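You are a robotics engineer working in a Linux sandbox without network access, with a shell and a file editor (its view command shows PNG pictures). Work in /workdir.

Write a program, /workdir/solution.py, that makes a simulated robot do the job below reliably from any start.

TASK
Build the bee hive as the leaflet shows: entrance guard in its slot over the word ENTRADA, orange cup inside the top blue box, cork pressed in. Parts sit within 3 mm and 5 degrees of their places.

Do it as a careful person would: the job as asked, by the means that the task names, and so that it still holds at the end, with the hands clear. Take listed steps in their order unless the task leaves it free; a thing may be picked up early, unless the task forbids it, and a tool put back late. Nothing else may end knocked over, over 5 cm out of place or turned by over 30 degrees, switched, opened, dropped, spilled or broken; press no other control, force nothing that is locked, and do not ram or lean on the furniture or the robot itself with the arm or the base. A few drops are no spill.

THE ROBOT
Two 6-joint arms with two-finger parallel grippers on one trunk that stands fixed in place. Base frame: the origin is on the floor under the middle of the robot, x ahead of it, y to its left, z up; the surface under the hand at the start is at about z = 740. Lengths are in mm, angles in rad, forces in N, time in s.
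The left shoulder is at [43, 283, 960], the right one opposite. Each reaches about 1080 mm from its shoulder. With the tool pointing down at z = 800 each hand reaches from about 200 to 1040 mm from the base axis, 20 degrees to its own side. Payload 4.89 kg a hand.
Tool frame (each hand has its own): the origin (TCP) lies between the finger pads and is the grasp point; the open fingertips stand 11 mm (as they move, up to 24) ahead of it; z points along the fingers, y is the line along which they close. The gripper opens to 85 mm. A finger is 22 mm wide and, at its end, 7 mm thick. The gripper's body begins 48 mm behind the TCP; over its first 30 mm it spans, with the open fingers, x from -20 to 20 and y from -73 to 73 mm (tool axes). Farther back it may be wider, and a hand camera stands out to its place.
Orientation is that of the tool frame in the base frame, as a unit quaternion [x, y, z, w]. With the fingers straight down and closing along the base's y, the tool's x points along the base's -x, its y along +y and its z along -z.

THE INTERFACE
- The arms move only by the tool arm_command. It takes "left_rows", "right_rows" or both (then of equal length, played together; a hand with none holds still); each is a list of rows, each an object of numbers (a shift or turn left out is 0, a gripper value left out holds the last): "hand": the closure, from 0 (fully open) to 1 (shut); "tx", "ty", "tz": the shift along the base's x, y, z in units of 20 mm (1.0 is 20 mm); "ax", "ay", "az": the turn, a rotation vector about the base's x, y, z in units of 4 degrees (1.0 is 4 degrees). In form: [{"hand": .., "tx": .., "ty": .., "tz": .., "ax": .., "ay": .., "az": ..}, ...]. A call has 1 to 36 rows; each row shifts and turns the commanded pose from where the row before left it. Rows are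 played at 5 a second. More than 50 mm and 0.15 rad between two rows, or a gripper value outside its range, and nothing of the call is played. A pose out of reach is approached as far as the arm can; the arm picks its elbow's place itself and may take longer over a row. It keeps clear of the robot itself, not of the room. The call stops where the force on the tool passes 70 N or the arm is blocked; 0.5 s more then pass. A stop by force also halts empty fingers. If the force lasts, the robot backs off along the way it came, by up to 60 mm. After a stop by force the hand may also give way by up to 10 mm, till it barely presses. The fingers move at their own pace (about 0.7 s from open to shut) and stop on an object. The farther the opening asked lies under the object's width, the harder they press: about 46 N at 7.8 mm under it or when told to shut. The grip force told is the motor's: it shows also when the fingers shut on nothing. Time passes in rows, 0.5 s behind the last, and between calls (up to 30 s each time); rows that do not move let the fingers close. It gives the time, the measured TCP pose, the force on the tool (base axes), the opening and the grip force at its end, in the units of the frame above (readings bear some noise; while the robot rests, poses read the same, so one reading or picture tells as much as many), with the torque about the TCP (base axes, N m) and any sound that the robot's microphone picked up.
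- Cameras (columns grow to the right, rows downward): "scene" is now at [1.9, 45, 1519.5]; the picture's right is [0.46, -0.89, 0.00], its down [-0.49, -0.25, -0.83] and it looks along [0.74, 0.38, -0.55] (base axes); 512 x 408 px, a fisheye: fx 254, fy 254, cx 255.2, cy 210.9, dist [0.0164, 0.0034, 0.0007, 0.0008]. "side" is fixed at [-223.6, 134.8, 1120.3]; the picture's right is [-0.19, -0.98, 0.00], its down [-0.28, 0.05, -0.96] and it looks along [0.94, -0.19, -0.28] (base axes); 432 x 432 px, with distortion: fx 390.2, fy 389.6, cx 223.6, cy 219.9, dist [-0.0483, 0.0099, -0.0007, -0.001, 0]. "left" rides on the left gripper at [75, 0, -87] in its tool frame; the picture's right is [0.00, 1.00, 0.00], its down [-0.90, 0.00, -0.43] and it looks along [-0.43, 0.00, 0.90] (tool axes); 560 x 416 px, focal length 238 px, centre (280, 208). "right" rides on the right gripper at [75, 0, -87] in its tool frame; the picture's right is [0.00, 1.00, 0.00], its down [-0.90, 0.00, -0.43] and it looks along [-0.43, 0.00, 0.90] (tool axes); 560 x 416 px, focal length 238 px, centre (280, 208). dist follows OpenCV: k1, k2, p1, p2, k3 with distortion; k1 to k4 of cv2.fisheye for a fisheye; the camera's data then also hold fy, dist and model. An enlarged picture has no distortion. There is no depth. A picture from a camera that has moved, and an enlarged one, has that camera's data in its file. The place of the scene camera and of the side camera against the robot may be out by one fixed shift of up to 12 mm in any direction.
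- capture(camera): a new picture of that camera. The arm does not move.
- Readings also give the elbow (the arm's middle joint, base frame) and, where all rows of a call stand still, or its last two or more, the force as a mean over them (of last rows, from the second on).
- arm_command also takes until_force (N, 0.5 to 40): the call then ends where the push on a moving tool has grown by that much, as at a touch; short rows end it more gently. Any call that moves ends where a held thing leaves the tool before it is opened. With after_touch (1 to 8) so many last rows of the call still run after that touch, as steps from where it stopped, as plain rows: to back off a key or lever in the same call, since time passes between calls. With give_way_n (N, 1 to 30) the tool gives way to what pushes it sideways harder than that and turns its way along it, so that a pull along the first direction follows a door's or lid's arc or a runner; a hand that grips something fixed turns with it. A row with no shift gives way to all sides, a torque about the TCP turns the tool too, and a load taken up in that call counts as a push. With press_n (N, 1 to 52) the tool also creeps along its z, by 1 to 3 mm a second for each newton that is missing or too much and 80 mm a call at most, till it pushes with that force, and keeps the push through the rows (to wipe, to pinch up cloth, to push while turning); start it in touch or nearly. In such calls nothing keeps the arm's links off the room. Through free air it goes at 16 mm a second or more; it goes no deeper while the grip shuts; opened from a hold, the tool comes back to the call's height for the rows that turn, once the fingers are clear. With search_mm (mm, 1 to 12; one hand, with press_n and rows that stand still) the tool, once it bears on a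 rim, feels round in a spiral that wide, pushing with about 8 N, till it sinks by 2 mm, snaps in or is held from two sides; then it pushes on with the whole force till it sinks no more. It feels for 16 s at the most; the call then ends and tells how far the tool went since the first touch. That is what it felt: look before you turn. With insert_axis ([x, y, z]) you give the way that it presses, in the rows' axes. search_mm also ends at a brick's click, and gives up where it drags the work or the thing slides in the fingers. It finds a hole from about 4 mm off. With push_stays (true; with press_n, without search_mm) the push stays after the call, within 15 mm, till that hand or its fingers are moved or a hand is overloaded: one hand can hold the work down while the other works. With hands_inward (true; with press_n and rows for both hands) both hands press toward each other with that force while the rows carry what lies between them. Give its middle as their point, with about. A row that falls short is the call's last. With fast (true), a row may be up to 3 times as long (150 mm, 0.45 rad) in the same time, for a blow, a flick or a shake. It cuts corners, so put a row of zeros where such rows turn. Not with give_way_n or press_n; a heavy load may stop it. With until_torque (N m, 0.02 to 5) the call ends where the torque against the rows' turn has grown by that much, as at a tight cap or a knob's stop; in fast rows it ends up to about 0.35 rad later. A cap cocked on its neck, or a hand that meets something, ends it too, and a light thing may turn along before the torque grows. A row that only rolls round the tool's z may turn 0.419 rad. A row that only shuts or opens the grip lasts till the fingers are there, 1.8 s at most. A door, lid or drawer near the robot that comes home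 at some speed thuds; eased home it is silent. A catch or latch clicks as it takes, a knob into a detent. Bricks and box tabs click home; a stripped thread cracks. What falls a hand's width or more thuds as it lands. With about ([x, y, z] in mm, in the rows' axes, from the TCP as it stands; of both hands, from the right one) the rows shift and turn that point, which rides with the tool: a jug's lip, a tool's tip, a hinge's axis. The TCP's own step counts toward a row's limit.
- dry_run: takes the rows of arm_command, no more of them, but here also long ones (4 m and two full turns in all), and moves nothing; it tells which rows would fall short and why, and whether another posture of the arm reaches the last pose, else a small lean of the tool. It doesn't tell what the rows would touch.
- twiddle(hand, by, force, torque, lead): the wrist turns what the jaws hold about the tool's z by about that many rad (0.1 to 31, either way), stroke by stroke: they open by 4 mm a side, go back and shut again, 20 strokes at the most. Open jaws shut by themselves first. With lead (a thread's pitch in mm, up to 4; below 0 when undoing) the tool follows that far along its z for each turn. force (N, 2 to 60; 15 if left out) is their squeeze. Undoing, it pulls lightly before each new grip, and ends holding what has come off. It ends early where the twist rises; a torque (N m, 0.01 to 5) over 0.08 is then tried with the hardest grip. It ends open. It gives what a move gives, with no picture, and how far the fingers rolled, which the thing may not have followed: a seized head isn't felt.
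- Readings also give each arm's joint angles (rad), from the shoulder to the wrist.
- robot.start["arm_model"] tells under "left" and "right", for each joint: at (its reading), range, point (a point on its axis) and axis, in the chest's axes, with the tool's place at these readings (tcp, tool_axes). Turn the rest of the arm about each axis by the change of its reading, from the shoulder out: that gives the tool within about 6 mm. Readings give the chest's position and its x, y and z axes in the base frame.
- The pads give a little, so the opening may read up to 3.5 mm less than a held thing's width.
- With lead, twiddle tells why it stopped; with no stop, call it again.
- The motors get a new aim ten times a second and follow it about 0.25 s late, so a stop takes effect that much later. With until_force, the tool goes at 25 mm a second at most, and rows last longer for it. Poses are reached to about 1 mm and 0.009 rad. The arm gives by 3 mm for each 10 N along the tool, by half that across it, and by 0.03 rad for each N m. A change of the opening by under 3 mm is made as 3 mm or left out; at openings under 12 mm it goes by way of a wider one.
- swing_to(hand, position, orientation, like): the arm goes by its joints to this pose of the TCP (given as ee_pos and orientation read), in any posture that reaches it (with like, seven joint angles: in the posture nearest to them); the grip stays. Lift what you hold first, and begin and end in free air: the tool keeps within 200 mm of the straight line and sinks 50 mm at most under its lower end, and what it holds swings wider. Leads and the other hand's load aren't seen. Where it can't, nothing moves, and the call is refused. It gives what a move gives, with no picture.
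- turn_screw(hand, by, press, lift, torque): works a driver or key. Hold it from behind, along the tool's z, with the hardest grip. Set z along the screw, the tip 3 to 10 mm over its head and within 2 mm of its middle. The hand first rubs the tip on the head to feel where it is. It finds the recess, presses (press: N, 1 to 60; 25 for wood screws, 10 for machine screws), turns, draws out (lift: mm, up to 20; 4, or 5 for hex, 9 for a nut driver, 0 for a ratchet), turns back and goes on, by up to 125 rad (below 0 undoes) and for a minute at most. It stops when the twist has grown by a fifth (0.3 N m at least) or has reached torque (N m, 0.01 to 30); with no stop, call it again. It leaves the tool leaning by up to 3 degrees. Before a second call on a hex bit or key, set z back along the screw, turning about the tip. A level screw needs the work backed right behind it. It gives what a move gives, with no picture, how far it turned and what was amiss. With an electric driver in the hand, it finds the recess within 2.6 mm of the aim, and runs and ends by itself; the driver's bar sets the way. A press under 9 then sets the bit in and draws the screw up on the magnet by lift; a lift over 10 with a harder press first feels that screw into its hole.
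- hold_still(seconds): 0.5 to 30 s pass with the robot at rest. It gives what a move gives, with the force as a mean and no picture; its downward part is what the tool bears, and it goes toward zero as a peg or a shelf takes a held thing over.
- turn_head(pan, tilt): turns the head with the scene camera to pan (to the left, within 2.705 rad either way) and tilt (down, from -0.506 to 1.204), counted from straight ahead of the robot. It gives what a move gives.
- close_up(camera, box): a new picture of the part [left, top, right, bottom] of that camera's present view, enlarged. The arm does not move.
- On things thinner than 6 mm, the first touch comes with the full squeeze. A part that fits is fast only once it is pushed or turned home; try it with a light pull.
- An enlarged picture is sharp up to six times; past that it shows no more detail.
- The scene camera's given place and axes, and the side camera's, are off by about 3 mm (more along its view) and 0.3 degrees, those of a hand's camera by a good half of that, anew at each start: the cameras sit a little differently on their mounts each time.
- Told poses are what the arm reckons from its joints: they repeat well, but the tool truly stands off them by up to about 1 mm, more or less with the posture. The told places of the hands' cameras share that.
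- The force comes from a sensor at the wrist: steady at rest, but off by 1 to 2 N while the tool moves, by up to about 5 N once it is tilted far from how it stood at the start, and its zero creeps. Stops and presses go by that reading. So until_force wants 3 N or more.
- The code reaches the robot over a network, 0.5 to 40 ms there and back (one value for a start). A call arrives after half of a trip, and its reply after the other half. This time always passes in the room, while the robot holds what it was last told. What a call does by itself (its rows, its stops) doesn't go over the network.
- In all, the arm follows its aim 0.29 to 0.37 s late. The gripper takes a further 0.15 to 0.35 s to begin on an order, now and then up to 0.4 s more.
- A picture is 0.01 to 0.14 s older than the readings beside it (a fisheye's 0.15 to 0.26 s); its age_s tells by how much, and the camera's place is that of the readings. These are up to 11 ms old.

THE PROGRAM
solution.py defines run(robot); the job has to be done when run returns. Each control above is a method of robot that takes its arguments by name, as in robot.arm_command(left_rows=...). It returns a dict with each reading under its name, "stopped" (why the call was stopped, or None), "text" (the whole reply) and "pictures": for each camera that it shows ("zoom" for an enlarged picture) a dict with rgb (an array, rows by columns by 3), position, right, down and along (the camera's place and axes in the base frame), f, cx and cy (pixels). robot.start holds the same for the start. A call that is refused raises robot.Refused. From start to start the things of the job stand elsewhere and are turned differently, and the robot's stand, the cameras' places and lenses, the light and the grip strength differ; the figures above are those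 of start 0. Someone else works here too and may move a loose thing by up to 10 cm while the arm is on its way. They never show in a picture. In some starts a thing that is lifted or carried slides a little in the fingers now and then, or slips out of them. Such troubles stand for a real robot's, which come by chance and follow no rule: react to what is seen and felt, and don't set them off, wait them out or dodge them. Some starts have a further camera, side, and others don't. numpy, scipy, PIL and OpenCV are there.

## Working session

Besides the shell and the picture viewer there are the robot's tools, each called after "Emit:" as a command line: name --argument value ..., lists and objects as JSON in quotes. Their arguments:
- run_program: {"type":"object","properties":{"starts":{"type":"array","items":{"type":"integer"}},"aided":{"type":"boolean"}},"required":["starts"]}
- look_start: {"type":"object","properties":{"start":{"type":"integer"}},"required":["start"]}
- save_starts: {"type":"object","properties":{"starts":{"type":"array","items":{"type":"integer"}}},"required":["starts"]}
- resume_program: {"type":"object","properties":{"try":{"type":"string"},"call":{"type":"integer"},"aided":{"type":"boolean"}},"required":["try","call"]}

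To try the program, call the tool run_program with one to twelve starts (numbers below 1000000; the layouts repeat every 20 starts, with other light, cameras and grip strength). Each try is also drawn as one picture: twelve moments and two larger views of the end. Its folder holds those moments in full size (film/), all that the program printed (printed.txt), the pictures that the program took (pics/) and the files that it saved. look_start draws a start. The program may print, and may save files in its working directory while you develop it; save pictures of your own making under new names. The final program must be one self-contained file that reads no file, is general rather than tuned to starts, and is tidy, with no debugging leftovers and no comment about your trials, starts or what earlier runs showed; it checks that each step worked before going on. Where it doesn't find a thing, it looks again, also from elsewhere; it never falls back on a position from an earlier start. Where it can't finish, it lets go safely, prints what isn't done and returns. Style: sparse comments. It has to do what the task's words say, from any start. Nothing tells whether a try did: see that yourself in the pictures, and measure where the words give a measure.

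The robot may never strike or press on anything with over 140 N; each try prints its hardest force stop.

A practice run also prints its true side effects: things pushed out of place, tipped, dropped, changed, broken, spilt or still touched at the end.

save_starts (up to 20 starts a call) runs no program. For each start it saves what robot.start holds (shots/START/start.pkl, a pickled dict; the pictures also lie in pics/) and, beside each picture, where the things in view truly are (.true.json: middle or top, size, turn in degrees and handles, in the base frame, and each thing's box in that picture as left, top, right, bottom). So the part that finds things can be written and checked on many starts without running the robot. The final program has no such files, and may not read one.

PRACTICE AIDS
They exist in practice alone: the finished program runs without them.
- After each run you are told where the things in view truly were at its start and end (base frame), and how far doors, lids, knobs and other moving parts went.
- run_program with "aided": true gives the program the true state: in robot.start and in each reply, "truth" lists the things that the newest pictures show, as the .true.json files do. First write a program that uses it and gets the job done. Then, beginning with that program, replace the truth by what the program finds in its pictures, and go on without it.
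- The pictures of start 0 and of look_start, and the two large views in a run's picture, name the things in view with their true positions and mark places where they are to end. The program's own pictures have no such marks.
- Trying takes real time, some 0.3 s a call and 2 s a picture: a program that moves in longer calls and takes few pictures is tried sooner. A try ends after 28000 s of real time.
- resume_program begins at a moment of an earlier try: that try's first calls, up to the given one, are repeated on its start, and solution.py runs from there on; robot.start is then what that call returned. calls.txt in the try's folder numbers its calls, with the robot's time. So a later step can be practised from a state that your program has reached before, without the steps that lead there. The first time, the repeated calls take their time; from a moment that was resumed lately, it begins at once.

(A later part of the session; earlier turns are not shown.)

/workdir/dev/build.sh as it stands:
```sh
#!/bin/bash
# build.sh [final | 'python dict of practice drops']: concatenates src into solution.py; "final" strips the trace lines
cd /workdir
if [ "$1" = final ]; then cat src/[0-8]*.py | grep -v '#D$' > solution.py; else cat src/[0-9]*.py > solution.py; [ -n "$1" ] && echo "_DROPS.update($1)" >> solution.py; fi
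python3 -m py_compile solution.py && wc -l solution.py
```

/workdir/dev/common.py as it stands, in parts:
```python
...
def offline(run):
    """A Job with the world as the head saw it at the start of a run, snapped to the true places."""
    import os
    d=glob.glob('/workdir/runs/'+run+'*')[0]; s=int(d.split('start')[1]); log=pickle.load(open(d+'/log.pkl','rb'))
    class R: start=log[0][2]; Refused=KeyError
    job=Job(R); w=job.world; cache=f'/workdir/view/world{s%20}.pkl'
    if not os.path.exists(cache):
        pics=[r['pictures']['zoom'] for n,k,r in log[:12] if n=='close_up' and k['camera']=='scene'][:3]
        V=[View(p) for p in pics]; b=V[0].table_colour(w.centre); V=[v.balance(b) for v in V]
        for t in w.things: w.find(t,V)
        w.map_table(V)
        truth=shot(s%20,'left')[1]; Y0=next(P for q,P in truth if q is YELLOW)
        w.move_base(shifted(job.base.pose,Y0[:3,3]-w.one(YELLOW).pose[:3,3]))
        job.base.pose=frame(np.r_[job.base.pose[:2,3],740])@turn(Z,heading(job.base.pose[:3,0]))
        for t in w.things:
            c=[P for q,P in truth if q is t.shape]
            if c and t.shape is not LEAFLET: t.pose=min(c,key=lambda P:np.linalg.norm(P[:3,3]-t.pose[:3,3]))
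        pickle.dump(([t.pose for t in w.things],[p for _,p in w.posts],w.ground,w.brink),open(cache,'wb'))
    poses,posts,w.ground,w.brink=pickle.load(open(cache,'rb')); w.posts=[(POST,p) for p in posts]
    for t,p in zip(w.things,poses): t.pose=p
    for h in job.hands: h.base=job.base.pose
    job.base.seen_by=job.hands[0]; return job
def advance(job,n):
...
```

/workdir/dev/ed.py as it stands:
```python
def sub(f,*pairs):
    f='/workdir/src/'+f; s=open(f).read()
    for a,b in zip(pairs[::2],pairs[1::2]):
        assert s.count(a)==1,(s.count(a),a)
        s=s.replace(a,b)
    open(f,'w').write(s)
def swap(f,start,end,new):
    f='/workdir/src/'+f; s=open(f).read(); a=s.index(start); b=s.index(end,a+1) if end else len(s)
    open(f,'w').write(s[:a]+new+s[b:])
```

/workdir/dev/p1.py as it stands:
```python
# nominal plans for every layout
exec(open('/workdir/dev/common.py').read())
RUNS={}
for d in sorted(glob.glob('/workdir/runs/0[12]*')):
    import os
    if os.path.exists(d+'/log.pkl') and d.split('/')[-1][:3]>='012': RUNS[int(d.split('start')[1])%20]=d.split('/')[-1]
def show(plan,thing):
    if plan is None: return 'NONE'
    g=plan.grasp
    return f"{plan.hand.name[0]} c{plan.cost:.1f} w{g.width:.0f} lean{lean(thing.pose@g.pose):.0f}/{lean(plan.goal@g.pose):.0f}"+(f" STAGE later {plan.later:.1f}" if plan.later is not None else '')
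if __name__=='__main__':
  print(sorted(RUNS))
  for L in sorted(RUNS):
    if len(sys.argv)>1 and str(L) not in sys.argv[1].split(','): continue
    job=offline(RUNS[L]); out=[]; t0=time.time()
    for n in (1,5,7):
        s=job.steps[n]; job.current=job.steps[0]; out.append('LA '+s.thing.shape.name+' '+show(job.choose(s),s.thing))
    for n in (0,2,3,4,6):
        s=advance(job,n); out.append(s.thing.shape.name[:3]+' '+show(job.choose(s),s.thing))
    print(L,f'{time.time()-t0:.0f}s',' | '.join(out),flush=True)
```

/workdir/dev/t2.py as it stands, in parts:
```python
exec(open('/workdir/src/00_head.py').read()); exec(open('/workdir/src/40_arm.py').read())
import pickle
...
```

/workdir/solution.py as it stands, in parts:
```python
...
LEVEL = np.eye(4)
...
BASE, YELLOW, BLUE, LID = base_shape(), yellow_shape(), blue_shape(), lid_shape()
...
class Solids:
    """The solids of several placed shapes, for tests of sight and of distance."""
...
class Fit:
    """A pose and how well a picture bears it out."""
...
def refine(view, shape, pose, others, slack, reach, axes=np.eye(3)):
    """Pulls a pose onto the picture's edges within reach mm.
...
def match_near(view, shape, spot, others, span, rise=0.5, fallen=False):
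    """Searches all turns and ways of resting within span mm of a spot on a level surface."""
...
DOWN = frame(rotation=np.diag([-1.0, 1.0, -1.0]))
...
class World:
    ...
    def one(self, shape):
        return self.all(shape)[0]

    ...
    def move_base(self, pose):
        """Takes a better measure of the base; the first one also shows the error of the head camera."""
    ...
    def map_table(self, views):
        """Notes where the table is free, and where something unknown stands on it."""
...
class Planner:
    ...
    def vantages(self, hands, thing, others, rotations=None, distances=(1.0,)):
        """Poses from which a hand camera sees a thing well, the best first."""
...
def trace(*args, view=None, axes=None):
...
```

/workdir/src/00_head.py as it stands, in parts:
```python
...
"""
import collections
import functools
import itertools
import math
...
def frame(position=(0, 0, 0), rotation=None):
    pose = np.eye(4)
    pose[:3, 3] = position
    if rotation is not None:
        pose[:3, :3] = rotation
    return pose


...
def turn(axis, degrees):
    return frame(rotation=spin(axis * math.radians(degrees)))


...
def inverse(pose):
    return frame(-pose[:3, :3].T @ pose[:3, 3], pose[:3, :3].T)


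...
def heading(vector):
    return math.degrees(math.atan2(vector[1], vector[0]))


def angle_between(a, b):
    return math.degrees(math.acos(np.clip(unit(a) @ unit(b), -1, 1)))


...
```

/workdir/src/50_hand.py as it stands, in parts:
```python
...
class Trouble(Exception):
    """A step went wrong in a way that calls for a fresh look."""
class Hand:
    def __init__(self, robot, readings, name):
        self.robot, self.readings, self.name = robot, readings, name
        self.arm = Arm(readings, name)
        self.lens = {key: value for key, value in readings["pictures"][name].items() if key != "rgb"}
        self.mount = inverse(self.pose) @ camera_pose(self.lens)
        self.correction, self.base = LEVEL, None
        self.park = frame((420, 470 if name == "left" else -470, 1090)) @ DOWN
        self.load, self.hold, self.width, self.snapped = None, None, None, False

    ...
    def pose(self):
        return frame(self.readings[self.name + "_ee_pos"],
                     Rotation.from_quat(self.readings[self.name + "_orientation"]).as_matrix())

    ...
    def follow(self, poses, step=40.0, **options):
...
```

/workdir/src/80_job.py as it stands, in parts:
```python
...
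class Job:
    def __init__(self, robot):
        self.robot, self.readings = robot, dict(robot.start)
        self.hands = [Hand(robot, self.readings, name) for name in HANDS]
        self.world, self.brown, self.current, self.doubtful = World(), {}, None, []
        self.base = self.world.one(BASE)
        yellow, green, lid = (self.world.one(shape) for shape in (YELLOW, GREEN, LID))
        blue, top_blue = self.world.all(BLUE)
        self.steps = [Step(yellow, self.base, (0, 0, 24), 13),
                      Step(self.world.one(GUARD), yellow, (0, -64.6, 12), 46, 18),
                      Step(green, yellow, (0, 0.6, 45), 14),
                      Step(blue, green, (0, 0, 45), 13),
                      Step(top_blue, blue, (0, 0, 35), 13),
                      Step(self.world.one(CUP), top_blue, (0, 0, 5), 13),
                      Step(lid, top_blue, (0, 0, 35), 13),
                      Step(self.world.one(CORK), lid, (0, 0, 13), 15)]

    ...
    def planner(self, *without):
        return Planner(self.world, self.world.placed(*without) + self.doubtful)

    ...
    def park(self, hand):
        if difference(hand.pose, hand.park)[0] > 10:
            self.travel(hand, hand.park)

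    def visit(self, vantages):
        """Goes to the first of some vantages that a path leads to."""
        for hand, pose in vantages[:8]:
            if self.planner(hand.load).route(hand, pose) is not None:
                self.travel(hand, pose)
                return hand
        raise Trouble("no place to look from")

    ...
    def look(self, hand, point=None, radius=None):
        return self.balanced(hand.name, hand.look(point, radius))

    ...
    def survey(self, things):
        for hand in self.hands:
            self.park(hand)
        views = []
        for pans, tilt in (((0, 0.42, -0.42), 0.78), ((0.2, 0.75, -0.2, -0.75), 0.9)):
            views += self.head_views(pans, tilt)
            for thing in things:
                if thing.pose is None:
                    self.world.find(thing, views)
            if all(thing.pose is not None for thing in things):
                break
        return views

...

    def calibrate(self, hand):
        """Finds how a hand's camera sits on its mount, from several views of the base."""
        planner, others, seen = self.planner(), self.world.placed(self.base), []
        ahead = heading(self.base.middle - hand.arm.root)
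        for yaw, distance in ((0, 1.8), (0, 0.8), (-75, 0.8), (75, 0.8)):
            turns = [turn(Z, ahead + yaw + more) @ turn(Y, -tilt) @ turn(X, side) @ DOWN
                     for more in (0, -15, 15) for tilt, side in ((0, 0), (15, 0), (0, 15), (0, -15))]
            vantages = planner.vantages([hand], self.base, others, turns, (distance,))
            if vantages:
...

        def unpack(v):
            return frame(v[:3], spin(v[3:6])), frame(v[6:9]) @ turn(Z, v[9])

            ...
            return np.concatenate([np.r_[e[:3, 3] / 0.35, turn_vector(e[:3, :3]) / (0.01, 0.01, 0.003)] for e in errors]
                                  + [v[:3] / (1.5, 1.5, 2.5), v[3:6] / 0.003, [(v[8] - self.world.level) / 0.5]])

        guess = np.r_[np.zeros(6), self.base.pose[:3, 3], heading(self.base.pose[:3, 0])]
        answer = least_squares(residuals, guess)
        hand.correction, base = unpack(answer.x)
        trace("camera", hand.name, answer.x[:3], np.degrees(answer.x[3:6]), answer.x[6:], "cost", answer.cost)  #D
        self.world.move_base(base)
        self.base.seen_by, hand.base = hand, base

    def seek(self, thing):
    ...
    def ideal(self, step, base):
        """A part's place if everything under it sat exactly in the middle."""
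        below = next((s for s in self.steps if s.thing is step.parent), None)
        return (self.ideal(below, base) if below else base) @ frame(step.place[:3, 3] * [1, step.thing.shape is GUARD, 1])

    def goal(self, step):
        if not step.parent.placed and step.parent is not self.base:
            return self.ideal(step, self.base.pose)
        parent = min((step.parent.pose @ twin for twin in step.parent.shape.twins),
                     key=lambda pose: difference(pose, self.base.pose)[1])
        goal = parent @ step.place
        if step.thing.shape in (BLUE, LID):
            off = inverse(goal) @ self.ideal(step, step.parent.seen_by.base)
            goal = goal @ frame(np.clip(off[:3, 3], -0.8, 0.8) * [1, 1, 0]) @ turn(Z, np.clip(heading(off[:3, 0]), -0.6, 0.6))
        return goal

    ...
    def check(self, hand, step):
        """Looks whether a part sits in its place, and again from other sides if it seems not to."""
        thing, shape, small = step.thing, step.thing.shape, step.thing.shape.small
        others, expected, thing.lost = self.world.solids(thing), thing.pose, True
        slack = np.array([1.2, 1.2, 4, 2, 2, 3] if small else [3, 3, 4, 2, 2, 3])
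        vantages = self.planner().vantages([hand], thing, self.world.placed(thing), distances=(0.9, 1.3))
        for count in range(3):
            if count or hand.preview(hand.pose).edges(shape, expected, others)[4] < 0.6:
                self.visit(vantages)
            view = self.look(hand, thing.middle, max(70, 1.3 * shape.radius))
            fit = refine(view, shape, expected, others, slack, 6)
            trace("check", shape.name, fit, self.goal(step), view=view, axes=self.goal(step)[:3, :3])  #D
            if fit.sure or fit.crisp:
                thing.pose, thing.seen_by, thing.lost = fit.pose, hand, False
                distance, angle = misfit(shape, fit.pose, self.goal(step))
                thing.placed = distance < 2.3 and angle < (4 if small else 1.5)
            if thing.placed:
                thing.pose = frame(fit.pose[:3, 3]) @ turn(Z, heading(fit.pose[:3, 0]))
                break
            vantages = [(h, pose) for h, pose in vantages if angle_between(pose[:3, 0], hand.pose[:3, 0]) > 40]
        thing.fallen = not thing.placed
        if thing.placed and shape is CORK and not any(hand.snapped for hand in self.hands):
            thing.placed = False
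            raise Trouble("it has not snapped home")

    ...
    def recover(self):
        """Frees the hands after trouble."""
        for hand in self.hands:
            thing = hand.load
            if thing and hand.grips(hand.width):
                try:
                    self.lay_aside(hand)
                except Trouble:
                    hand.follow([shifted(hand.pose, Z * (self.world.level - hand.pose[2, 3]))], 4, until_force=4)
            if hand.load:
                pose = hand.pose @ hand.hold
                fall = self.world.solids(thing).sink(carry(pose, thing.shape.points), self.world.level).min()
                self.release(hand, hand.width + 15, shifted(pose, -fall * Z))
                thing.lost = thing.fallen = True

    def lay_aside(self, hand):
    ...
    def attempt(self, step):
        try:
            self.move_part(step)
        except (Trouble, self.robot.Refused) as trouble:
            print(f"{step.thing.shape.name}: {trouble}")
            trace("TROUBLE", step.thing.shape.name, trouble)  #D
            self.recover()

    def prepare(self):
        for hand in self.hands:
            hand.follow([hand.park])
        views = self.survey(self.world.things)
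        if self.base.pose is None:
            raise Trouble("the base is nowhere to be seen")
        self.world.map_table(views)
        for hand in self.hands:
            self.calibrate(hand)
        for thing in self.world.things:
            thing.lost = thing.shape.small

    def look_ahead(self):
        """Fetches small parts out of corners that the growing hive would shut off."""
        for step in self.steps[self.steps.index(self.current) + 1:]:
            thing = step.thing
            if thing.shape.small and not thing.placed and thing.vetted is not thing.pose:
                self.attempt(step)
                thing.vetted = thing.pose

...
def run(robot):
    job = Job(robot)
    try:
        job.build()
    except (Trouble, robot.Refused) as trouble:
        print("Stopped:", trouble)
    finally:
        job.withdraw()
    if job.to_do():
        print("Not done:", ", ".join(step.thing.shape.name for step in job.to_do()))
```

```bash
cd /workdir && cat > /tmp/e3.py <<'EOF'
exec(open('/workdir/dev/ed.py').read())
swap('80_job.py','    def calibrate(self, hand):','        def unpack(v):',
'''    def measure_base(self, hand, yaw, distance, first):
        """Fits the base in a picture taken with the hand so turned and so far off; gives both."""
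        placed = self.world.placed(self.base)
        others, ahead = Solids(placed), heading(self.base.middle - hand.arm.root)
        turns = [turn(Z, ahead + yaw + more) @ turn(Y, -tilt) @ turn(X, side) @ DOWN
                 for more in (0, -15, 15) for tilt, side in ((0, 0), (15, 0), (0, 15), (0, -15))]
        self.visit(self.planner().vantages([hand], self.base, placed, turns, (distance,)))
        view = self.look(hand) if first else self.look(hand, self.base.middle, 125)
        fit = Fit(view, BASE, upright(self.base.pose), others)
        if first:
            fit = match_near(view, BASE, np.r_[self.base.pose[:2, 3], self.world.level], others, 40, rise=3) or fit
        fit = refine(view, BASE, fit.pose, others, np.array([5, 5, 5, 0.05, 0.05, 2]), 6)
        trace("calibrate", hand.name, fit, self.base.pose, view=view)  #D
        return view, fit

    def calibrate(self, hand):
        """Finds how a hand's camera sits on its mount, from several views of the base."""
        seen = []
        for yaw, distance in ((0, 1.8), (0, 0.8), (-75, 0.8), (75, 0.8)):
            with contextlib.suppress(Trouble):
                view, fit = self.measure_base(hand, yaw, distance, not seen)
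                if fit.sure:
                    seen.append((view.pose, inverse(view.pose) @ fit.pose))
                    self.world.move_base(fit.pose)
        if not seen:
            return

''')
swap('80_job.py','    def prepare(self):','    def look_ahead(self):',
'''    def prepare(self):
        """Finds everything from the head, and makes sure of the base with the hand cameras."""
        for hand in self.hands:
            hand.follow([hand.park])
        while self.base.seen_by is None:
            self.base.pose = None
            views = self.survey(self.world.things)
            if self.base.pose is None or len(self.base.not_at) == 3:
                raise Trouble("the base is nowhere to be seen")
            self.base.not_at.append(self.base.pose[:3, 3])
            self.world.map_table(views)
            for hand in self.hands:
                self.calibrate(hand)
        for thing in self.world.things:
            thing.lost = thing.shape.small

''')
sub('80_job.py',
'''        self.base.seen_by, hand.base = hand, base
''','''        self.base.seen_by, self.base_for[hand] = hand, base
''',
'''self.ideal(step, step.parent.seen_by.base)''','''self.ideal(step, self.base_for.get(step.parent.seen_by, self.base.pose))''',
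'''        self.world, self.brown, self.current, self.doubtful = World(), {}, None, []
        self.base = self.world.one(BASE)
''','''        self.mishaps = (Trouble, robot.Refused, ValueError, cv2.error)
        self.world, self.current, self.doubtful = World(), None, []
        self.base, self.base_for, self.brown = self.world.one(BASE), {}, {}
''',
'''                thing.pose = frame(fit.pose[:3, 3]) @ turn(Z, heading(fit.pose[:3, 0]))
''','''                thing.pose = upright(fit.pose)
''',
'''                    self.lay_aside(hand)
                except Trouble:
''','''                    self.lay_aside(hand)
                except self.mishaps:
''',
'''        except (Trouble, self.robot.Refused) as trouble:
''','''        except self.mishaps as trouble:
''',
'''                self.park(hand)
            except Trouble:
''','''                self.park(hand)
            except self.mishaps:
''',
'''    except (Trouble, robot.Refused) as trouble:
''','''    except job.mishaps as trouble:
''')
sub('50_hand.py','''        self.correction, self.base = LEVEL, None
''','''        self.correction = LEVEL
''')
sub('00_head.py','''import collections
''','''import collections
import contextlib
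''','''def angle_between(a, b):''','''def upright(pose):
    return frame(pose[:3, 3]) @ turn(Z, heading(pose[:3, 0]))


def angle_between(a, b):''')
sub('../dev/common.py','''    for h in job.hands: h.base=job.base.pose
''','')
EOF
python3 /tmp/e3.py; dev/build.sh final; python3 -m pyflakes solution.py 2>&1 | head; awk 'length>125' solution.py | wc -l;  awk 'length>120' solution.py | wc -l; grep -n -B1 -A1 '^$' solution.py | grep -c XXX; python3 - <<'EOF'
import re
s=open('/workdir/solution.py').read()
print([s[:m.start()].count('\n') for m in re.finditer(r'\n\n\n\n',s)])
EOF
dev/build.sh; python3 dev/p1.py 3,19
```

```text
2144 solution.py
python3.13: No module named pyflakes
7
20
0
[]
2307 solution.py
[0, 1, 2, 3, 4, 5, 6, 7, 8, 9, 10, 11, 12, 13, 14, 15, 16, 17, 18, 19]
3 1s LA guard l c2.5 w40 lean28/10 | LA cup l c0.9 w36 lean0/0 | LA cork l c1.4 w24 lean0/0 | yel l c0.1 w17 lean0/0 | gre r c0.9 w17 lean0/0 | blu r c0.4 w17 lean0/0 | blu l c0.1 w17 lean0/0 | lid r c0.6 w16 lean10/10
19 9s LA guard l c2.7 w40 lean38/0 | LA cup r c1.4 w36 lean0/0 | LA cork l c1.8 w24 lean30/30 STAGE later 4.9 | yel r c0.4 w17 lean0/0 | gre r c0.0 w17 lean0/0 | blu r c0.1 w17 lean0/0 | blu r c0.3 w17 lean0/0 | lid r c0.2 w16 lean0/0
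```

Emit:
run_program --starts '[1000,1001,1002,1003,1004,1005,1006]'

```text
start 1000: the program ran to its end; ended at 496 s after 267 calls; force stops 0; side effects: none; picture: runs/024_start1000/film.png
truly, at the start (base frame, mm): entrance guard middle [448.0, 289.0, 753.0], turned 162.0 degrees; brood box middle [626.0, 158.0, 766.0], turned -73.0 degrees; upper brood box middle [863.0, -48.0, 766.0], turned -51.0 degrees; honey super middle [473.0, 67.0, 761.0], turned -130.0 degrees; honey super middle [723.0, -198.0, 761.0], turned 154.0 degrees; feeder cup middle [396.0, 150.0, 753.0], turned -41.0 degrees; hive lid middle [888.0, -319.0, 760.0], turned 168.0 degrees; vent cork middle [551.0, -73.0, 754.0], turned 122.0 degrees; leaflet middle [847.0, 249.0, 873.0], turned -42.0 degrees; parts block middle [516.0, 240.0, 748.0], turned -45.0 degrees
truly, at the end (base frame, mm): entrance guard middle [637.0, -54.0, 799.0], turned -45.0 degrees; brood box middle [687.0, -6.0, 791.0], turned -45.0 degrees; upper brood box middle [690.0, -3.0, 836.0], turned -45.0 degrees; honey super middle [690.0, -4.0, 876.0], turned -45.0 degrees; honey super middle [690.0, -3.0, 911.0], turned 135.0 degrees; feeder cup middle [689.0, -3.0, 908.0], turned -28.0 degrees; hive lid middle [690.0, -4.0, 945.0], turned 135.0 degrees; vent cork middle [690.0, -4.0, 951.0], turned 119.0 degrees; parts block middle [516.0, 240.0, 748.0], turned -45.0 degrees
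yellow box: in its place
guard: in its place
green box: in its place
blue box: in its place
blue box: in its place
cup: in its place
lid: stopped on the way
lid: in its place
cork: in its place

start 1001: the program ran to its end; ended at 502 s after 266 calls; force stops 0; side effects: none; picture: runs/024_start1001/film.png
truly, at the start (base frame, mm): entrance guard middle [660.0, 308.0, 753.0], turned -94.0 degrees; brood box middle [861.0, 125.0, 766.0], turned -90.0 degrees; upper brood box middle [879.0, -177.0, 766.0], turned -12.0 degrees; honey super middle [677.0, 135.0, 761.0], turned -151.0 degrees; honey super middle [673.0, -290.0, 761.0], turned -9.0 degrees; feeder cup middle [914.0, -44.0, 753.0], turned -54.0 degrees; hive lid middle [904.0, -342.0, 760.0], turned 178.0 degrees; vent cork middle [992.0, 248.0, 754.0], turned 63.0 degrees; parts block middle [835.0, 255.0, 748.0], turned -90.0 degrees
truly, at the end (base frame, mm): entrance guard middle [713.0, -41.0, 799.0], turned -89.0 degrees; brood box middle [781.0, -40.0, 791.0], turned -89.0 degrees; upper brood box middle [785.0, -40.0, 836.0], turned -90.0 degrees; honey super middle [786.0, -41.0, 876.0], turned -90.0 degrees; honey super middle [786.0, -40.0, 911.0], turned -90.0 degrees; feeder cup middle [785.0, -41.0, 909.0], turned -55.0 degrees; hive lid middle [785.0, -40.0, 945.0], turned -90.0 degrees; vent cork middle [785.0, -40.0, 951.0], turned 33.0 degrees
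yellow box: in its place
guard: in its place
green box: in its place
blue box: in its place
blue box: in its place
cup: in its place
lid: in its place
cork: in its place

start 1002: the program ran to its end; ended at 498 s after 250 calls; force stops 0; side effects: none; picture: runs/024_start1002/film.png
truly, at the start (base frame, mm): entrance guard middle [913.0, 57.0, 753.0], turned -162.0 degrees; brood box middle [856.0, 176.0, 766.0], turned -100.0 degrees; upper brood box middle [865.0, -143.0, 766.0], turned -70.0 degrees; honey super middle [671.0, 195.0, 761.0], turned -89.0 degrees; honey super middle [671.0, -145.0, 761.0], turned -99.0 degrees; feeder cup middle [622.0, 6.0, 753.0], turned -115.0 degrees; hive lid middle [738.0, -336.0, 760.0], turned 52.0 degrees; vent cork middle [633.0, 59.0, 754.0], turned 100.0 degrees; parts block middle [835.0, 305.0, 748.0], turned -90.0 degrees
truly, at the end (base frame, mm): entrance guard middle [712.0, 11.0, 799.0], turned -90.0 degrees; brood box middle [781.0, 11.0, 791.0], turned -90.0 degrees; upper brood box middle [786.0, 10.0, 836.0], turned -90.0 degrees; honey super middle [786.0, 10.0, 876.0], turned -90.0 degrees; honey super middle [786.0, 10.0, 911.0], turned -90.0 degrees; feeder cup middle [785.0, 10.0, 908.0], turned -115.0 degrees; hive lid middle [786.0, 10.0, 945.0], turned 90.0 degrees; vent cork middle [786.0, 10.0, 951.0], turned 87.0 degrees
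yellow box: in its place
guard: in its place
green box: in its place
blue box: in its place
blue box: in its place
cup: in its place
lid: in its place
cork: in its place

start 1003: the program ran to its end; ended at 435 s after 227 calls; force stops 0; side effects: none; picture: runs/024_start1003/film.png
truly, at the start (base frame, mm): entrance guard middle [679.0, 442.0, 753.0], turned 19.0 degrees; brood box middle [898.0, 226.0, 766.0], turned -14.0 degrees; upper brood box middle [934.0, -90.0, 766.0], turned 13.0 degrees; honey super middle [737.0, 253.0, 761.0], turned -173.0 degrees; honey super middle [749.0, -188.0, 761.0], turned 1.0 degrees; feeder cup middle [677.0, 386.0, 753.0], turned 27.0 degrees; hive lid middle [895.0, -364.0, 760.0], turned 165.0 degrees; vent cork middle [658.0, 91.0, 754.0], turned -8.0 degrees
truly, at the end (base frame, mm): entrance guard middle [762.0, 60.0, 799.0], turned -90.0 degrees; brood box middle [831.0, 59.0, 791.0], turned -90.0 degrees; upper brood box middle [834.0, 59.0, 836.0], turned 90.0 degrees; honey super middle [835.0, 59.0, 911.0], turned -90.0 degrees; honey super middle [834.0, 58.0, 876.0], turned 90.0 degrees; feeder cup middle [835.0, 59.0, 908.0], turned -32.0 degrees; hive lid middle [834.0, 60.0, 945.0], turned 90.0 degrees; vent cork middle [834.0, 60.0, 951.0], turned -21.0 degrees
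yellow box: in its place
guard: in its place
green box: in its place
blue box: in its place
blue box: in its place
cup: in its place
lid: in its place
cork: in its place

start 1004: the program ran to its end; ended at 484 s after 280 calls; force stops 0; side effects: none; picture: runs/024_start1004/film.png
truly, at the start (base frame, mm): entrance guard middle [781.0, 224.0, 753.0], turned 58.0 degrees; brood box middle [912.0, 34.0, 766.0], turned -91.0 degrees; upper brood box middle [907.0, -284.0, 766.0], turned 167.0 degrees; honey super middle [717.0, -1.0, 761.0], turned 10.0 degrees; honey super middle [734.0, -284.0, 761.0], turned -109.0 degrees; feeder cup middle [705.0, 152.0, 753.0], turned 66.0 degrees; hive lid middle [946.0, -482.0, 760.0], turned -26.0 degrees; vent cork middle [661.0, -167.0, 754.0], turned -6.0 degrees; feeder bottle middle [880.0, -745.0, 822.0], turned 180.0 degrees
truly, at the end (base frame, mm): entrance guard middle [763.0, -141.0, 799.0], turned -90.0 degrees; brood box middle [831.0, -140.0, 791.0], turned -90.0 degrees; upper brood box middle [836.0, -141.0, 836.0], turned 90.0 degrees; honey super middle [836.0, -142.0, 911.0], turned 90.0 degrees; honey super middle [836.0, -141.0, 876.0], turned -90.0 degrees; feeder cup middle [838.0, -142.0, 908.0], turned 80.0 degrees; hive lid middle [836.0, -141.0, 945.0], turned 90.0 degrees; vent cork middle [836.0, -141.0, 951.0], turned 9.0 degrees
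yellow box: in its place
guard: in its place
green box: in its place
blue box: in its place
blue box: in its place
cup: in its place
lid: in its place
cork: in its place

start 1005: the program ran to its end; ended at 492 s after 270 calls; force stops 0; side effects: none; picture: runs/024_start1005/film.png
truly, at the start (base frame, mm): entrance guard middle [904.0, 431.0, 753.0], turned -123.0 degrees; brood box middle [894.0, 152.0, 766.0], turned -91.0 degrees; upper brood box middle [845.0, -132.0, 766.0], turned 18.0 degrees; honey super middle [682.0, 165.0, 761.0], turned 46.0 degrees; honey super middle [669.0, -219.0, 761.0], turned -112.0 degrees; feeder cup middle [689.0, 317.0, 753.0], turned 84.0 degrees; hive lid middle [881.0, -308.0, 760.0], turned -15.0 degrees; vent cork middle [903.0, 26.0, 754.0], turned 101.0 degrees; parts block middle [835.0, 305.0, 748.0], turned -90.0 degrees
truly, at the end (base frame, mm): entrance guard middle [712.0, 11.0, 799.0], turned -90.0 degrees; brood box middle [781.0, 10.0, 791.0], turned -90.0 degrees; upper brood box middle [785.0, 10.0, 836.0], turned 90.0 degrees; honey super middle [785.0, 10.0, 911.0], turned 90.0 degrees; honey super middle [785.0, 10.0, 876.0], turned -90.0 degrees; feeder cup middle [785.0, 11.0, 908.0], turned 36.0 degrees; hive lid middle [786.0, 11.0, 945.0], turned -90.0 degrees; vent cork middle [786.0, 11.0, 951.0], turned 136.0 degrees
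yellow box: in its place
guard: in its place
green box: in its place
blue box: in its place
blue box: in its place
cup: in its place
lid: it did not come up
lid: in its place
cork: in its place

start 1006: the program ran to its end; ended at 762 s after 395 calls; force stops 1, the hardest at 70 N; side effects: none; picture: runs/024_start1006/film.png
truly, at the start (base frame, mm): entrance guard middle [606.0, 227.0, 753.0], turned -96.0 degrees; brood box middle [825.0, 81.0, 766.0], turned -79.0 degrees; upper brood box middle [800.0, -254.0, 766.0], turned -79.0 degrees; honey super middle [643.0, 69.0, 761.0], turned -95.0 degrees; honey super middle [606.0, -419.0, 761.0], turned 178.0 degrees; feeder cup middle [637.0, 304.0, 753.0], turned -61.0 degrees; hive lid middle [833.0, -428.0, 760.0], turned -171.0 degrees; vent cork middle [884.0, 222.0, 754.0], turned -120.0 degrees; parts block middle [785.0, 205.0, 748.0], turned -90.0 degrees; feeder bottle middle [780.0, -695.0, 822.0], turned -180.0 degrees; leaflet middle [1024.0, -90.0, 873.0], turned -90.0 degrees
truly, at the end (base frame, mm): entrance guard middle [664.0, -89.0, 799.0], turned -90.0 degrees; brood box middle [732.0, -90.0, 791.0], turned -90.0 degrees; upper brood box middle [736.0, -90.0, 836.0], turned -90.0 degrees; honey super middle [737.0, -89.0, 876.0], turned -90.0 degrees; honey super middle [738.0, -89.0, 911.0], turned -90.0 degrees; feeder cup middle [738.0, -89.0, 908.0], turned -106.0 degrees; hive lid middle [735.0, -92.0, 952.0], turned -167.0 degrees; vent cork middle [735.0, -92.0, 958.0], turned 133.0 degrees
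yellow box: in its place
guard: in its place
green box: in its place
blue box: in its place
blue box: in its place
cup: in its place
lid: in its place
Stopped: the cork could not be put in its place
Not done: cork
```

```bash
cd /workdir && sed -n '/plan lid/,$p' runs/024_start1006/trace.txt | cut -c1-200 | head -70; grep -E "STOP" runs/024_start1006/trace.txt | cut -c1-250
```

```text
c170 36s plan lid [right cost 0.1 later None drop 0.0 place lean 0 cam 180 at [735.0, -90.0, 925.0]] from [832.0, -427.0, 740.0] lean 0
c174 37s #67 fixed blue box [[734.4, -89.4, 889.7] yaw 89.8 tilt 0.2 e0.97 c0.99 s0.91 m83] d[-1.0, 0.1, -0.2] w[0.0, -0.1, -0.0]
c179 37s #68 spot lid [[832.6, -427.3, 739.6] yaw 8.6 tilt 0.1 e0.89 c0.96 s0.96 m57] d[0.7, 0.1, -0.4] w[-0.0, 0.0, -0.1]
c182 37s #69 between lid [[832.3, -427.0, 739.7] yaw 8.7 tilt 0.1 e0.91 c0.92 s0.87 m48] d[-0.4, 0.3, 0.2] w[-0.0, 0.0, 0.1]
c183 37s grip 15.80 36.00 [-0.6, 0.1, -1.0]
c185 37s #70 held lid [[832.3, -427.2, 759.2] yaw 8.6 tilt 0.2 e0.91 c0.88 s0.87 m48] d[0.0, -0.1, 0.0] w[-0.1, -0.1, 0.0]
c190 37s #71 held lid [[734.7, -91.2, 937.4] yaw 89.5 tilt 0.3 e0.91 c0.87 s0.87 m47] d[-0.0, -0.0, -0.1] w[0.1, -0.1, 0.1]
c192 37s lower [-0.33, 0.33, 0.6] [-0.3, -0.2, -0.4] [0.05, -0.09, 0.0]
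c195 38s #72 check lid [[734.2, -89.9, 925.0] yaw 89.9 tilt 0.3 e0.92 c0.97 s0.94 m53] d[-0.1, -0.5, 0.3] w[-0.4, 0.1, -180.0]
c195 38s plan cork [left cost 1.3 later None drop 0.0 place lean 0 cam 150 at [734.0, -90.0, 938.0]] from [884.0, 223.0, 739.0] lean 0
c198 38s #73 fixed lid [[734.9, -89.1, 924.4] yaw 90.1 tilt 0.1 e0.90 c0.97 s0.99 m53] d[0.7, 0.8, -0.6] w[-0.0, -0.1, 0.2]
c202 39s #74 spot cork [[883.9, 222.3, 739.6] yaw -0.0 tilt 0.0 e0.84 c0.93 s1.00 m15] d[0.1, -0.3, 0.1] w[0.0, -0.0, -0.0]
c203 39s #75 spot cork [[884.1, 222.3, 739.4] yaw 0.0 tilt 0.0 e0.83 c0.88 s1.00 m21] d[0.4, -0.2, -0.1] w[0.0, 0.0, 0.0]
c206 39s #76 between cork [[883.9, 222.1, 739.7] yaw 0.0 tilt 0.0 e0.93 c0.93 s1.00 m28] d[-0.2, -0.2, 0.4] w[0.0, -0.0, -0.0]
c207 39s grip 23.80 28.00 [-0.1, -0.3, 0.0]
c209 39s #77 held cork [[884.3, 222.2, 758.7] yaw 0.0 tilt 0.1 e0.91 c0.76 s0.98 m25] d[-0.2, 0.0, 0.4] w[-0.1, -0.1, 0.0]
c215 39s #78 held cork [[735.0, -89.0, 952.5] yaw -29.9 tilt 0.4 e0.89 c0.87 s0.98 m25] d[-0.0, 0.0, 0.2] w[-0.1, 0.2, 0.0]
c215 39s #79 fixed lid [[735.0, -89.3, 924.8] yaw 90.2 tilt 0.1 e0.88 c0.98 s0.63 m34] d[-0.0, -0.2, 0.4] w[-0.1, -0.1, 0.0]
c217 39s lower [0.22, -0.14, 6.96] [0.3, -0.2, -0.1] [0.01, 0.04, 0.0]
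c218 39s cork [0.22, -0.14, -3.94] [0.3, -0.1, 24.6] True
c225 40s lower [-0.08, -0.15, -1.67] [-0.6, 0.1, 3.7] [0.03, -0.03, 0.01]
c229 40s press [0.32, -0.25, -2.07] [-2.6, 2.2, 50.8] False
c230 40s STOP left stopped in row 4 (left hand): the force on the tool passed its limit at 70 N (the readings are from after the  [-1.0, -2.0, 6.8] [735.5, -90.1, 988.8] 445.90
c232 40s #80 check cork [[735.3, -91.8, 937.3] yaw -29.8 tilt 0.4 e0.94 c0.97 s0.80 m25] d[2.6, 0.4, -0.5] w[-0.1, 0.5, 60.0]
c235 40s #81 check cork [[735.9, -91.2, 936.0] yaw -29.8 tilt 0.9 e0.95 c0.99 s0.84 m23] d[2.1, 1.1, -1.9] w[-0.0, 1.1, 60.0]
c238 40s #82 check cork [[735.7, -91.4, 936.2] yaw -29.8 tilt 0.8 e0.90 c0.99 s0.84 m21] d[2.4, 0.8, -1.6] w[0.4, 0.8, 60.0]
c238 41s plan cork [right cost 3.1 later None drop 0.0 place lean 0 cam -150 at [735.0, -89.0, 938.0]] from [736.0, -91.0, 936.0] lean 1
c241 41s #83 fixed lid [[734.4, -92.2, 925.2] yaw 89.6 tilt 0.1 e0.95 c0.99 s0.80 m55] d[-0.6, -3.0, 0.4] w[0.1, -0.0, -0.5]
c244 46s #84 spot cork [[734.7, -91.9, 936.8] yaw -29.8 tilt 0.8 e0.83 c0.95 s0.83 m15] d[-1.0, -0.5, 0.6] w[0.0, -0.1, -0.0]
c245 46s #85 spot cork [[734.8, -92.8, 937.5] yaw -29.8 tilt 0.3 e0.91 c0.97 s0.83 m26] d[-0.9, -1.1, 1.2] w[-1.1, 0.1, -0.0]
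c248 46s #86 between cork [[734.9, -92.8, 937.3] yaw -29.8 tilt 0.1 e0.98 c0.92 s0.79 m29] d[0.1, -0.0, -0.2] w[0.3, -0.1, 0.0]
c249 46s grip 23.80 28.00 [-0.7, -0.4, -0.2]
c251 46s #87 held cork [[734.1, -92.4, 956.3] yaw -29.8 tilt 0.4 e0.88 c0.72 s0.98 m23] d[-0.4, 0.2, 0.6] w[-0.1, -0.5, 0.0]
c257 47s #88 held cork [[736.4, -91.4, 952.9] yaw -90.1 tilt 11.2 e0.78 c0.33 s0.98 m12] d[-0.2, 0.0, -0.3] w[0.2, -11.2, 0.0]
c257 47s #89 fixed lid [[736.4, -90.7, 925.9] yaw 89.1 tilt 0.2 e0.13 c0.86 s0.54 m-99] d[2.0, 1.5, 0.7] w[0.0, -0.0, -0.5]
c259 48s #90 held cork [[733.6, -92.5, 953.5] yaw -90.4 tilt 0.6 e0.73 c0.45 s0.98 m11] d[-0.1, -0.1, 0.0] w[0.1, -0.2, 0.0]
c259 48s #91 fixed lid [[733.7, -92.5, 925.9] yaw 88.1 tilt 0.1 e0.12 c0.91 s0.57 m-99] d[-0.6, -0.3, 0.7] w[0.0, 0.0, -1.6]
c261 48s lower [0.49, 0.15, 6.43] [-0.7, -0.3, -0.4] [-0.02, -0.09, -0.01]
c262 48s cork [0.79, 0.15, 4.83] [-3.3, -1.3, 22.9] False
c269 48s lower [0.33, -0.17, 5.07] [-0.3, 0.1, 0.2] [0.0, -0.07, 0.01]
c273 48s press [0.33, 0.03, 4.37] [-6.5, -2.9, 52.3] False
c276 48s #92 check cork [[735.3, -92.3, 944.5] yaw -90.4 tilt 0.1 e0.93 c0.98 s0.98 m26] d[0.0, 1.0, 6.3] w[-0.2, -0.0, -0.0]
c279 48s #93 check cork [[735.7, -92.0, 943.1] yaw -90.4 tilt 0.3 e0.91 c0.95 s1.00 m23] d[-0.3, 1.4, 4.9] w[-0.4, 0.1, -0.0]
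c281 49s #94 check cork [[735.4, -92.6, 943.2] yaw -90.4 tilt 0.3 e0.88 c0.97 s1.00 m21] d[0.3, 1.1, 5.0] w[-0.4, -0.1, -0.0]
c285 49s lower [0.11, 0.26, 0.09] [-0.4, -0.1, 0.6] [0.03, -0.03, 0.01]
c289 49s press [0.41, 0.76, -0.51] [-6.9, -3.1, 50.6] False
c292 49s #95 check cork [[735.8, -92.1, 943.6] yaw -90.4 tilt 0.4 e0.96 c0.96 s0.99 m28] d[-0.2, 1.5, 5.4] w[0.0, -0.3, 0.0]
c294 49s #96 check cork [[736.0, -92.1, 943.4] yaw -90.4 tilt 0.2 e0.90 c0.98 s1.00 m22] d[-0.2, 1.7, 5.2] w[-0.1, -0.2, 0.0]
c296 49s #97 check cork [[735.7, -91.9, 944.1] yaw -90.4 tilt 0.1 e0.91 c0.97 s1.00 m23] d[-0.4, 1.5, 5.9] w[-0.2, -0.1, -0.0]
c300 50s lower [0.04, 0.42, -0.89] [-0.7, 0.4, 0.8] [-0.05, -0.08, 0.01]
c304 50s press [0.24, 1.02, -1.59] [-8.1, -2.7, 51.9] False
c307 50s #98 check cork [[735.9, -91.5, 944.3] yaw -90.4 tilt 0.2 e0.96 c0.95 s1.00 m28] d[-0.8, 1.7, 6.1] w[-0.3, 0.1, -0.0]
c309 50s #99 check cork [[736.1, -91.4, 943.4] yaw -90.4 tilt 0.1 e0.88 c0.97 s1.00 m21] d[-0.8, 1.8, 5.2] w[-0.1, 0.0, -0.0]
c311 50s #100 check cork [[735.8, -91.6, 943.5] yaw -90.4 tilt 0.1 e0.88 c0.93 s1.00 m21] d[-0.6, 1.5, 5.3] w[-0.2, 0.0, -0.0]
c315 50s lower [0.08, 0.42, -0.13] [-0.3, 0.3, 0.2] [0.01, -0.08, -0.01]
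c319 50s press [0.18, 0.92, -1.03] [-8.1, -3.0, 51.8] False
c322 50s #101 check cork [[736.8, -91.2, 944.1] yaw -90.4 tilt 0.2 e0.91 c0.94 s1.00 m25] d[-1.1, 2.5, 5.9] w[-0.0, -0.2, -0.0]
c324 51s #102 check cork [[736.3, -90.9, 942.7] yaw -90.4 tilt 0.3 e0.89 c0.98 s1.00 m21] d[-1.3, 2.1, 4.5] w[-0.4, 0.1, -0.0]
c326 51s #103 check cork [[736.5, -90.7, 943.4] yaw -90.4 tilt 0.2 e0.93 c0.97 s1.00 m24] d[-1.5, 2.3, 5.2] w[-0.3, -0.0, -0.0]
c326 51s plan cork [right cost 1.0 later None drop 0.0 place lean 0 cam -150 at [734.0, -92.0, 938.0]] from [737.0, -91.0, 943.0] lean 0
c329 51s #104 spot cork [[736.4, -90.5, 944.2] yaw -90.4 tilt 1.3 e0.86 c0.97 s1.00 m18] d[-0.1, -0.1, 0.8] w[1.2, 0.2, -0.0]
c330 51s #105 spot cork [[736.4, -91.0, 944.4] yaw -90.4 tilt 0.3 e0.97 c0.97 s1.00 m33] d[-0.3, -0.2, 1.0] w[-0.1, -0.4, 0.0]
c333 52s #106 between cork [[736.5, -91.0, 944.2] yaw -90.4 tilt 0.3 e0.91 c0.94 s1.00 m28] d[0.2, -0.1, -0.2] w[0.2, -0.0, 0.0]
c334 52s grip 23.80 28.70 [-0.4, 0.0, -0.3]
c336 52s #107 held cork [[737.3, -91.3, 963.5] yaw -90.4 tilt 0.4 e0.87 c0.52 s0.98 m22] d[-0.4, 0.0, 0.7] w[-0.4, 0.0, 0.0]
c342 53s #108 held cork [[735.0, -92.2, 953.0] yaw -105.4 tilt 0.7 e0.81 c0.51 s0.98 m17] d[-0.1, 0.0, 0.0] w[0.1, -0.2, 0.0]
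c342 53s #109 fixed lid [[734.8, -92.2, 926.8] yaw 88.4 tilt 0.1 e0.11 c0.89 s0.60 m-99] d[0.4, 0.1, 1.6] w[-0.0, 0.0, -1.2]
c344 53s lower [0.05, 0.88, 5.93] [-0.8, -0.6, 0.2] [0.08, -0.1, 0.01]
c345 53s cork [0.25, 0.98, 1.83] [-1.8, 0.7, 24.2] False
c352 53s lower [0.13, 0.13, 4.87] [-0.8, 0.0, 0.6] [-0.01, -0.09, 0.0]
c230 40s STOP left stopped in row 4 (left hand): the force on the tool passed its limit at 70 N (the readings are from after the  [-1.0, -2.0, 6.8] [735.5, -90.1, 988.8] 445.90
```

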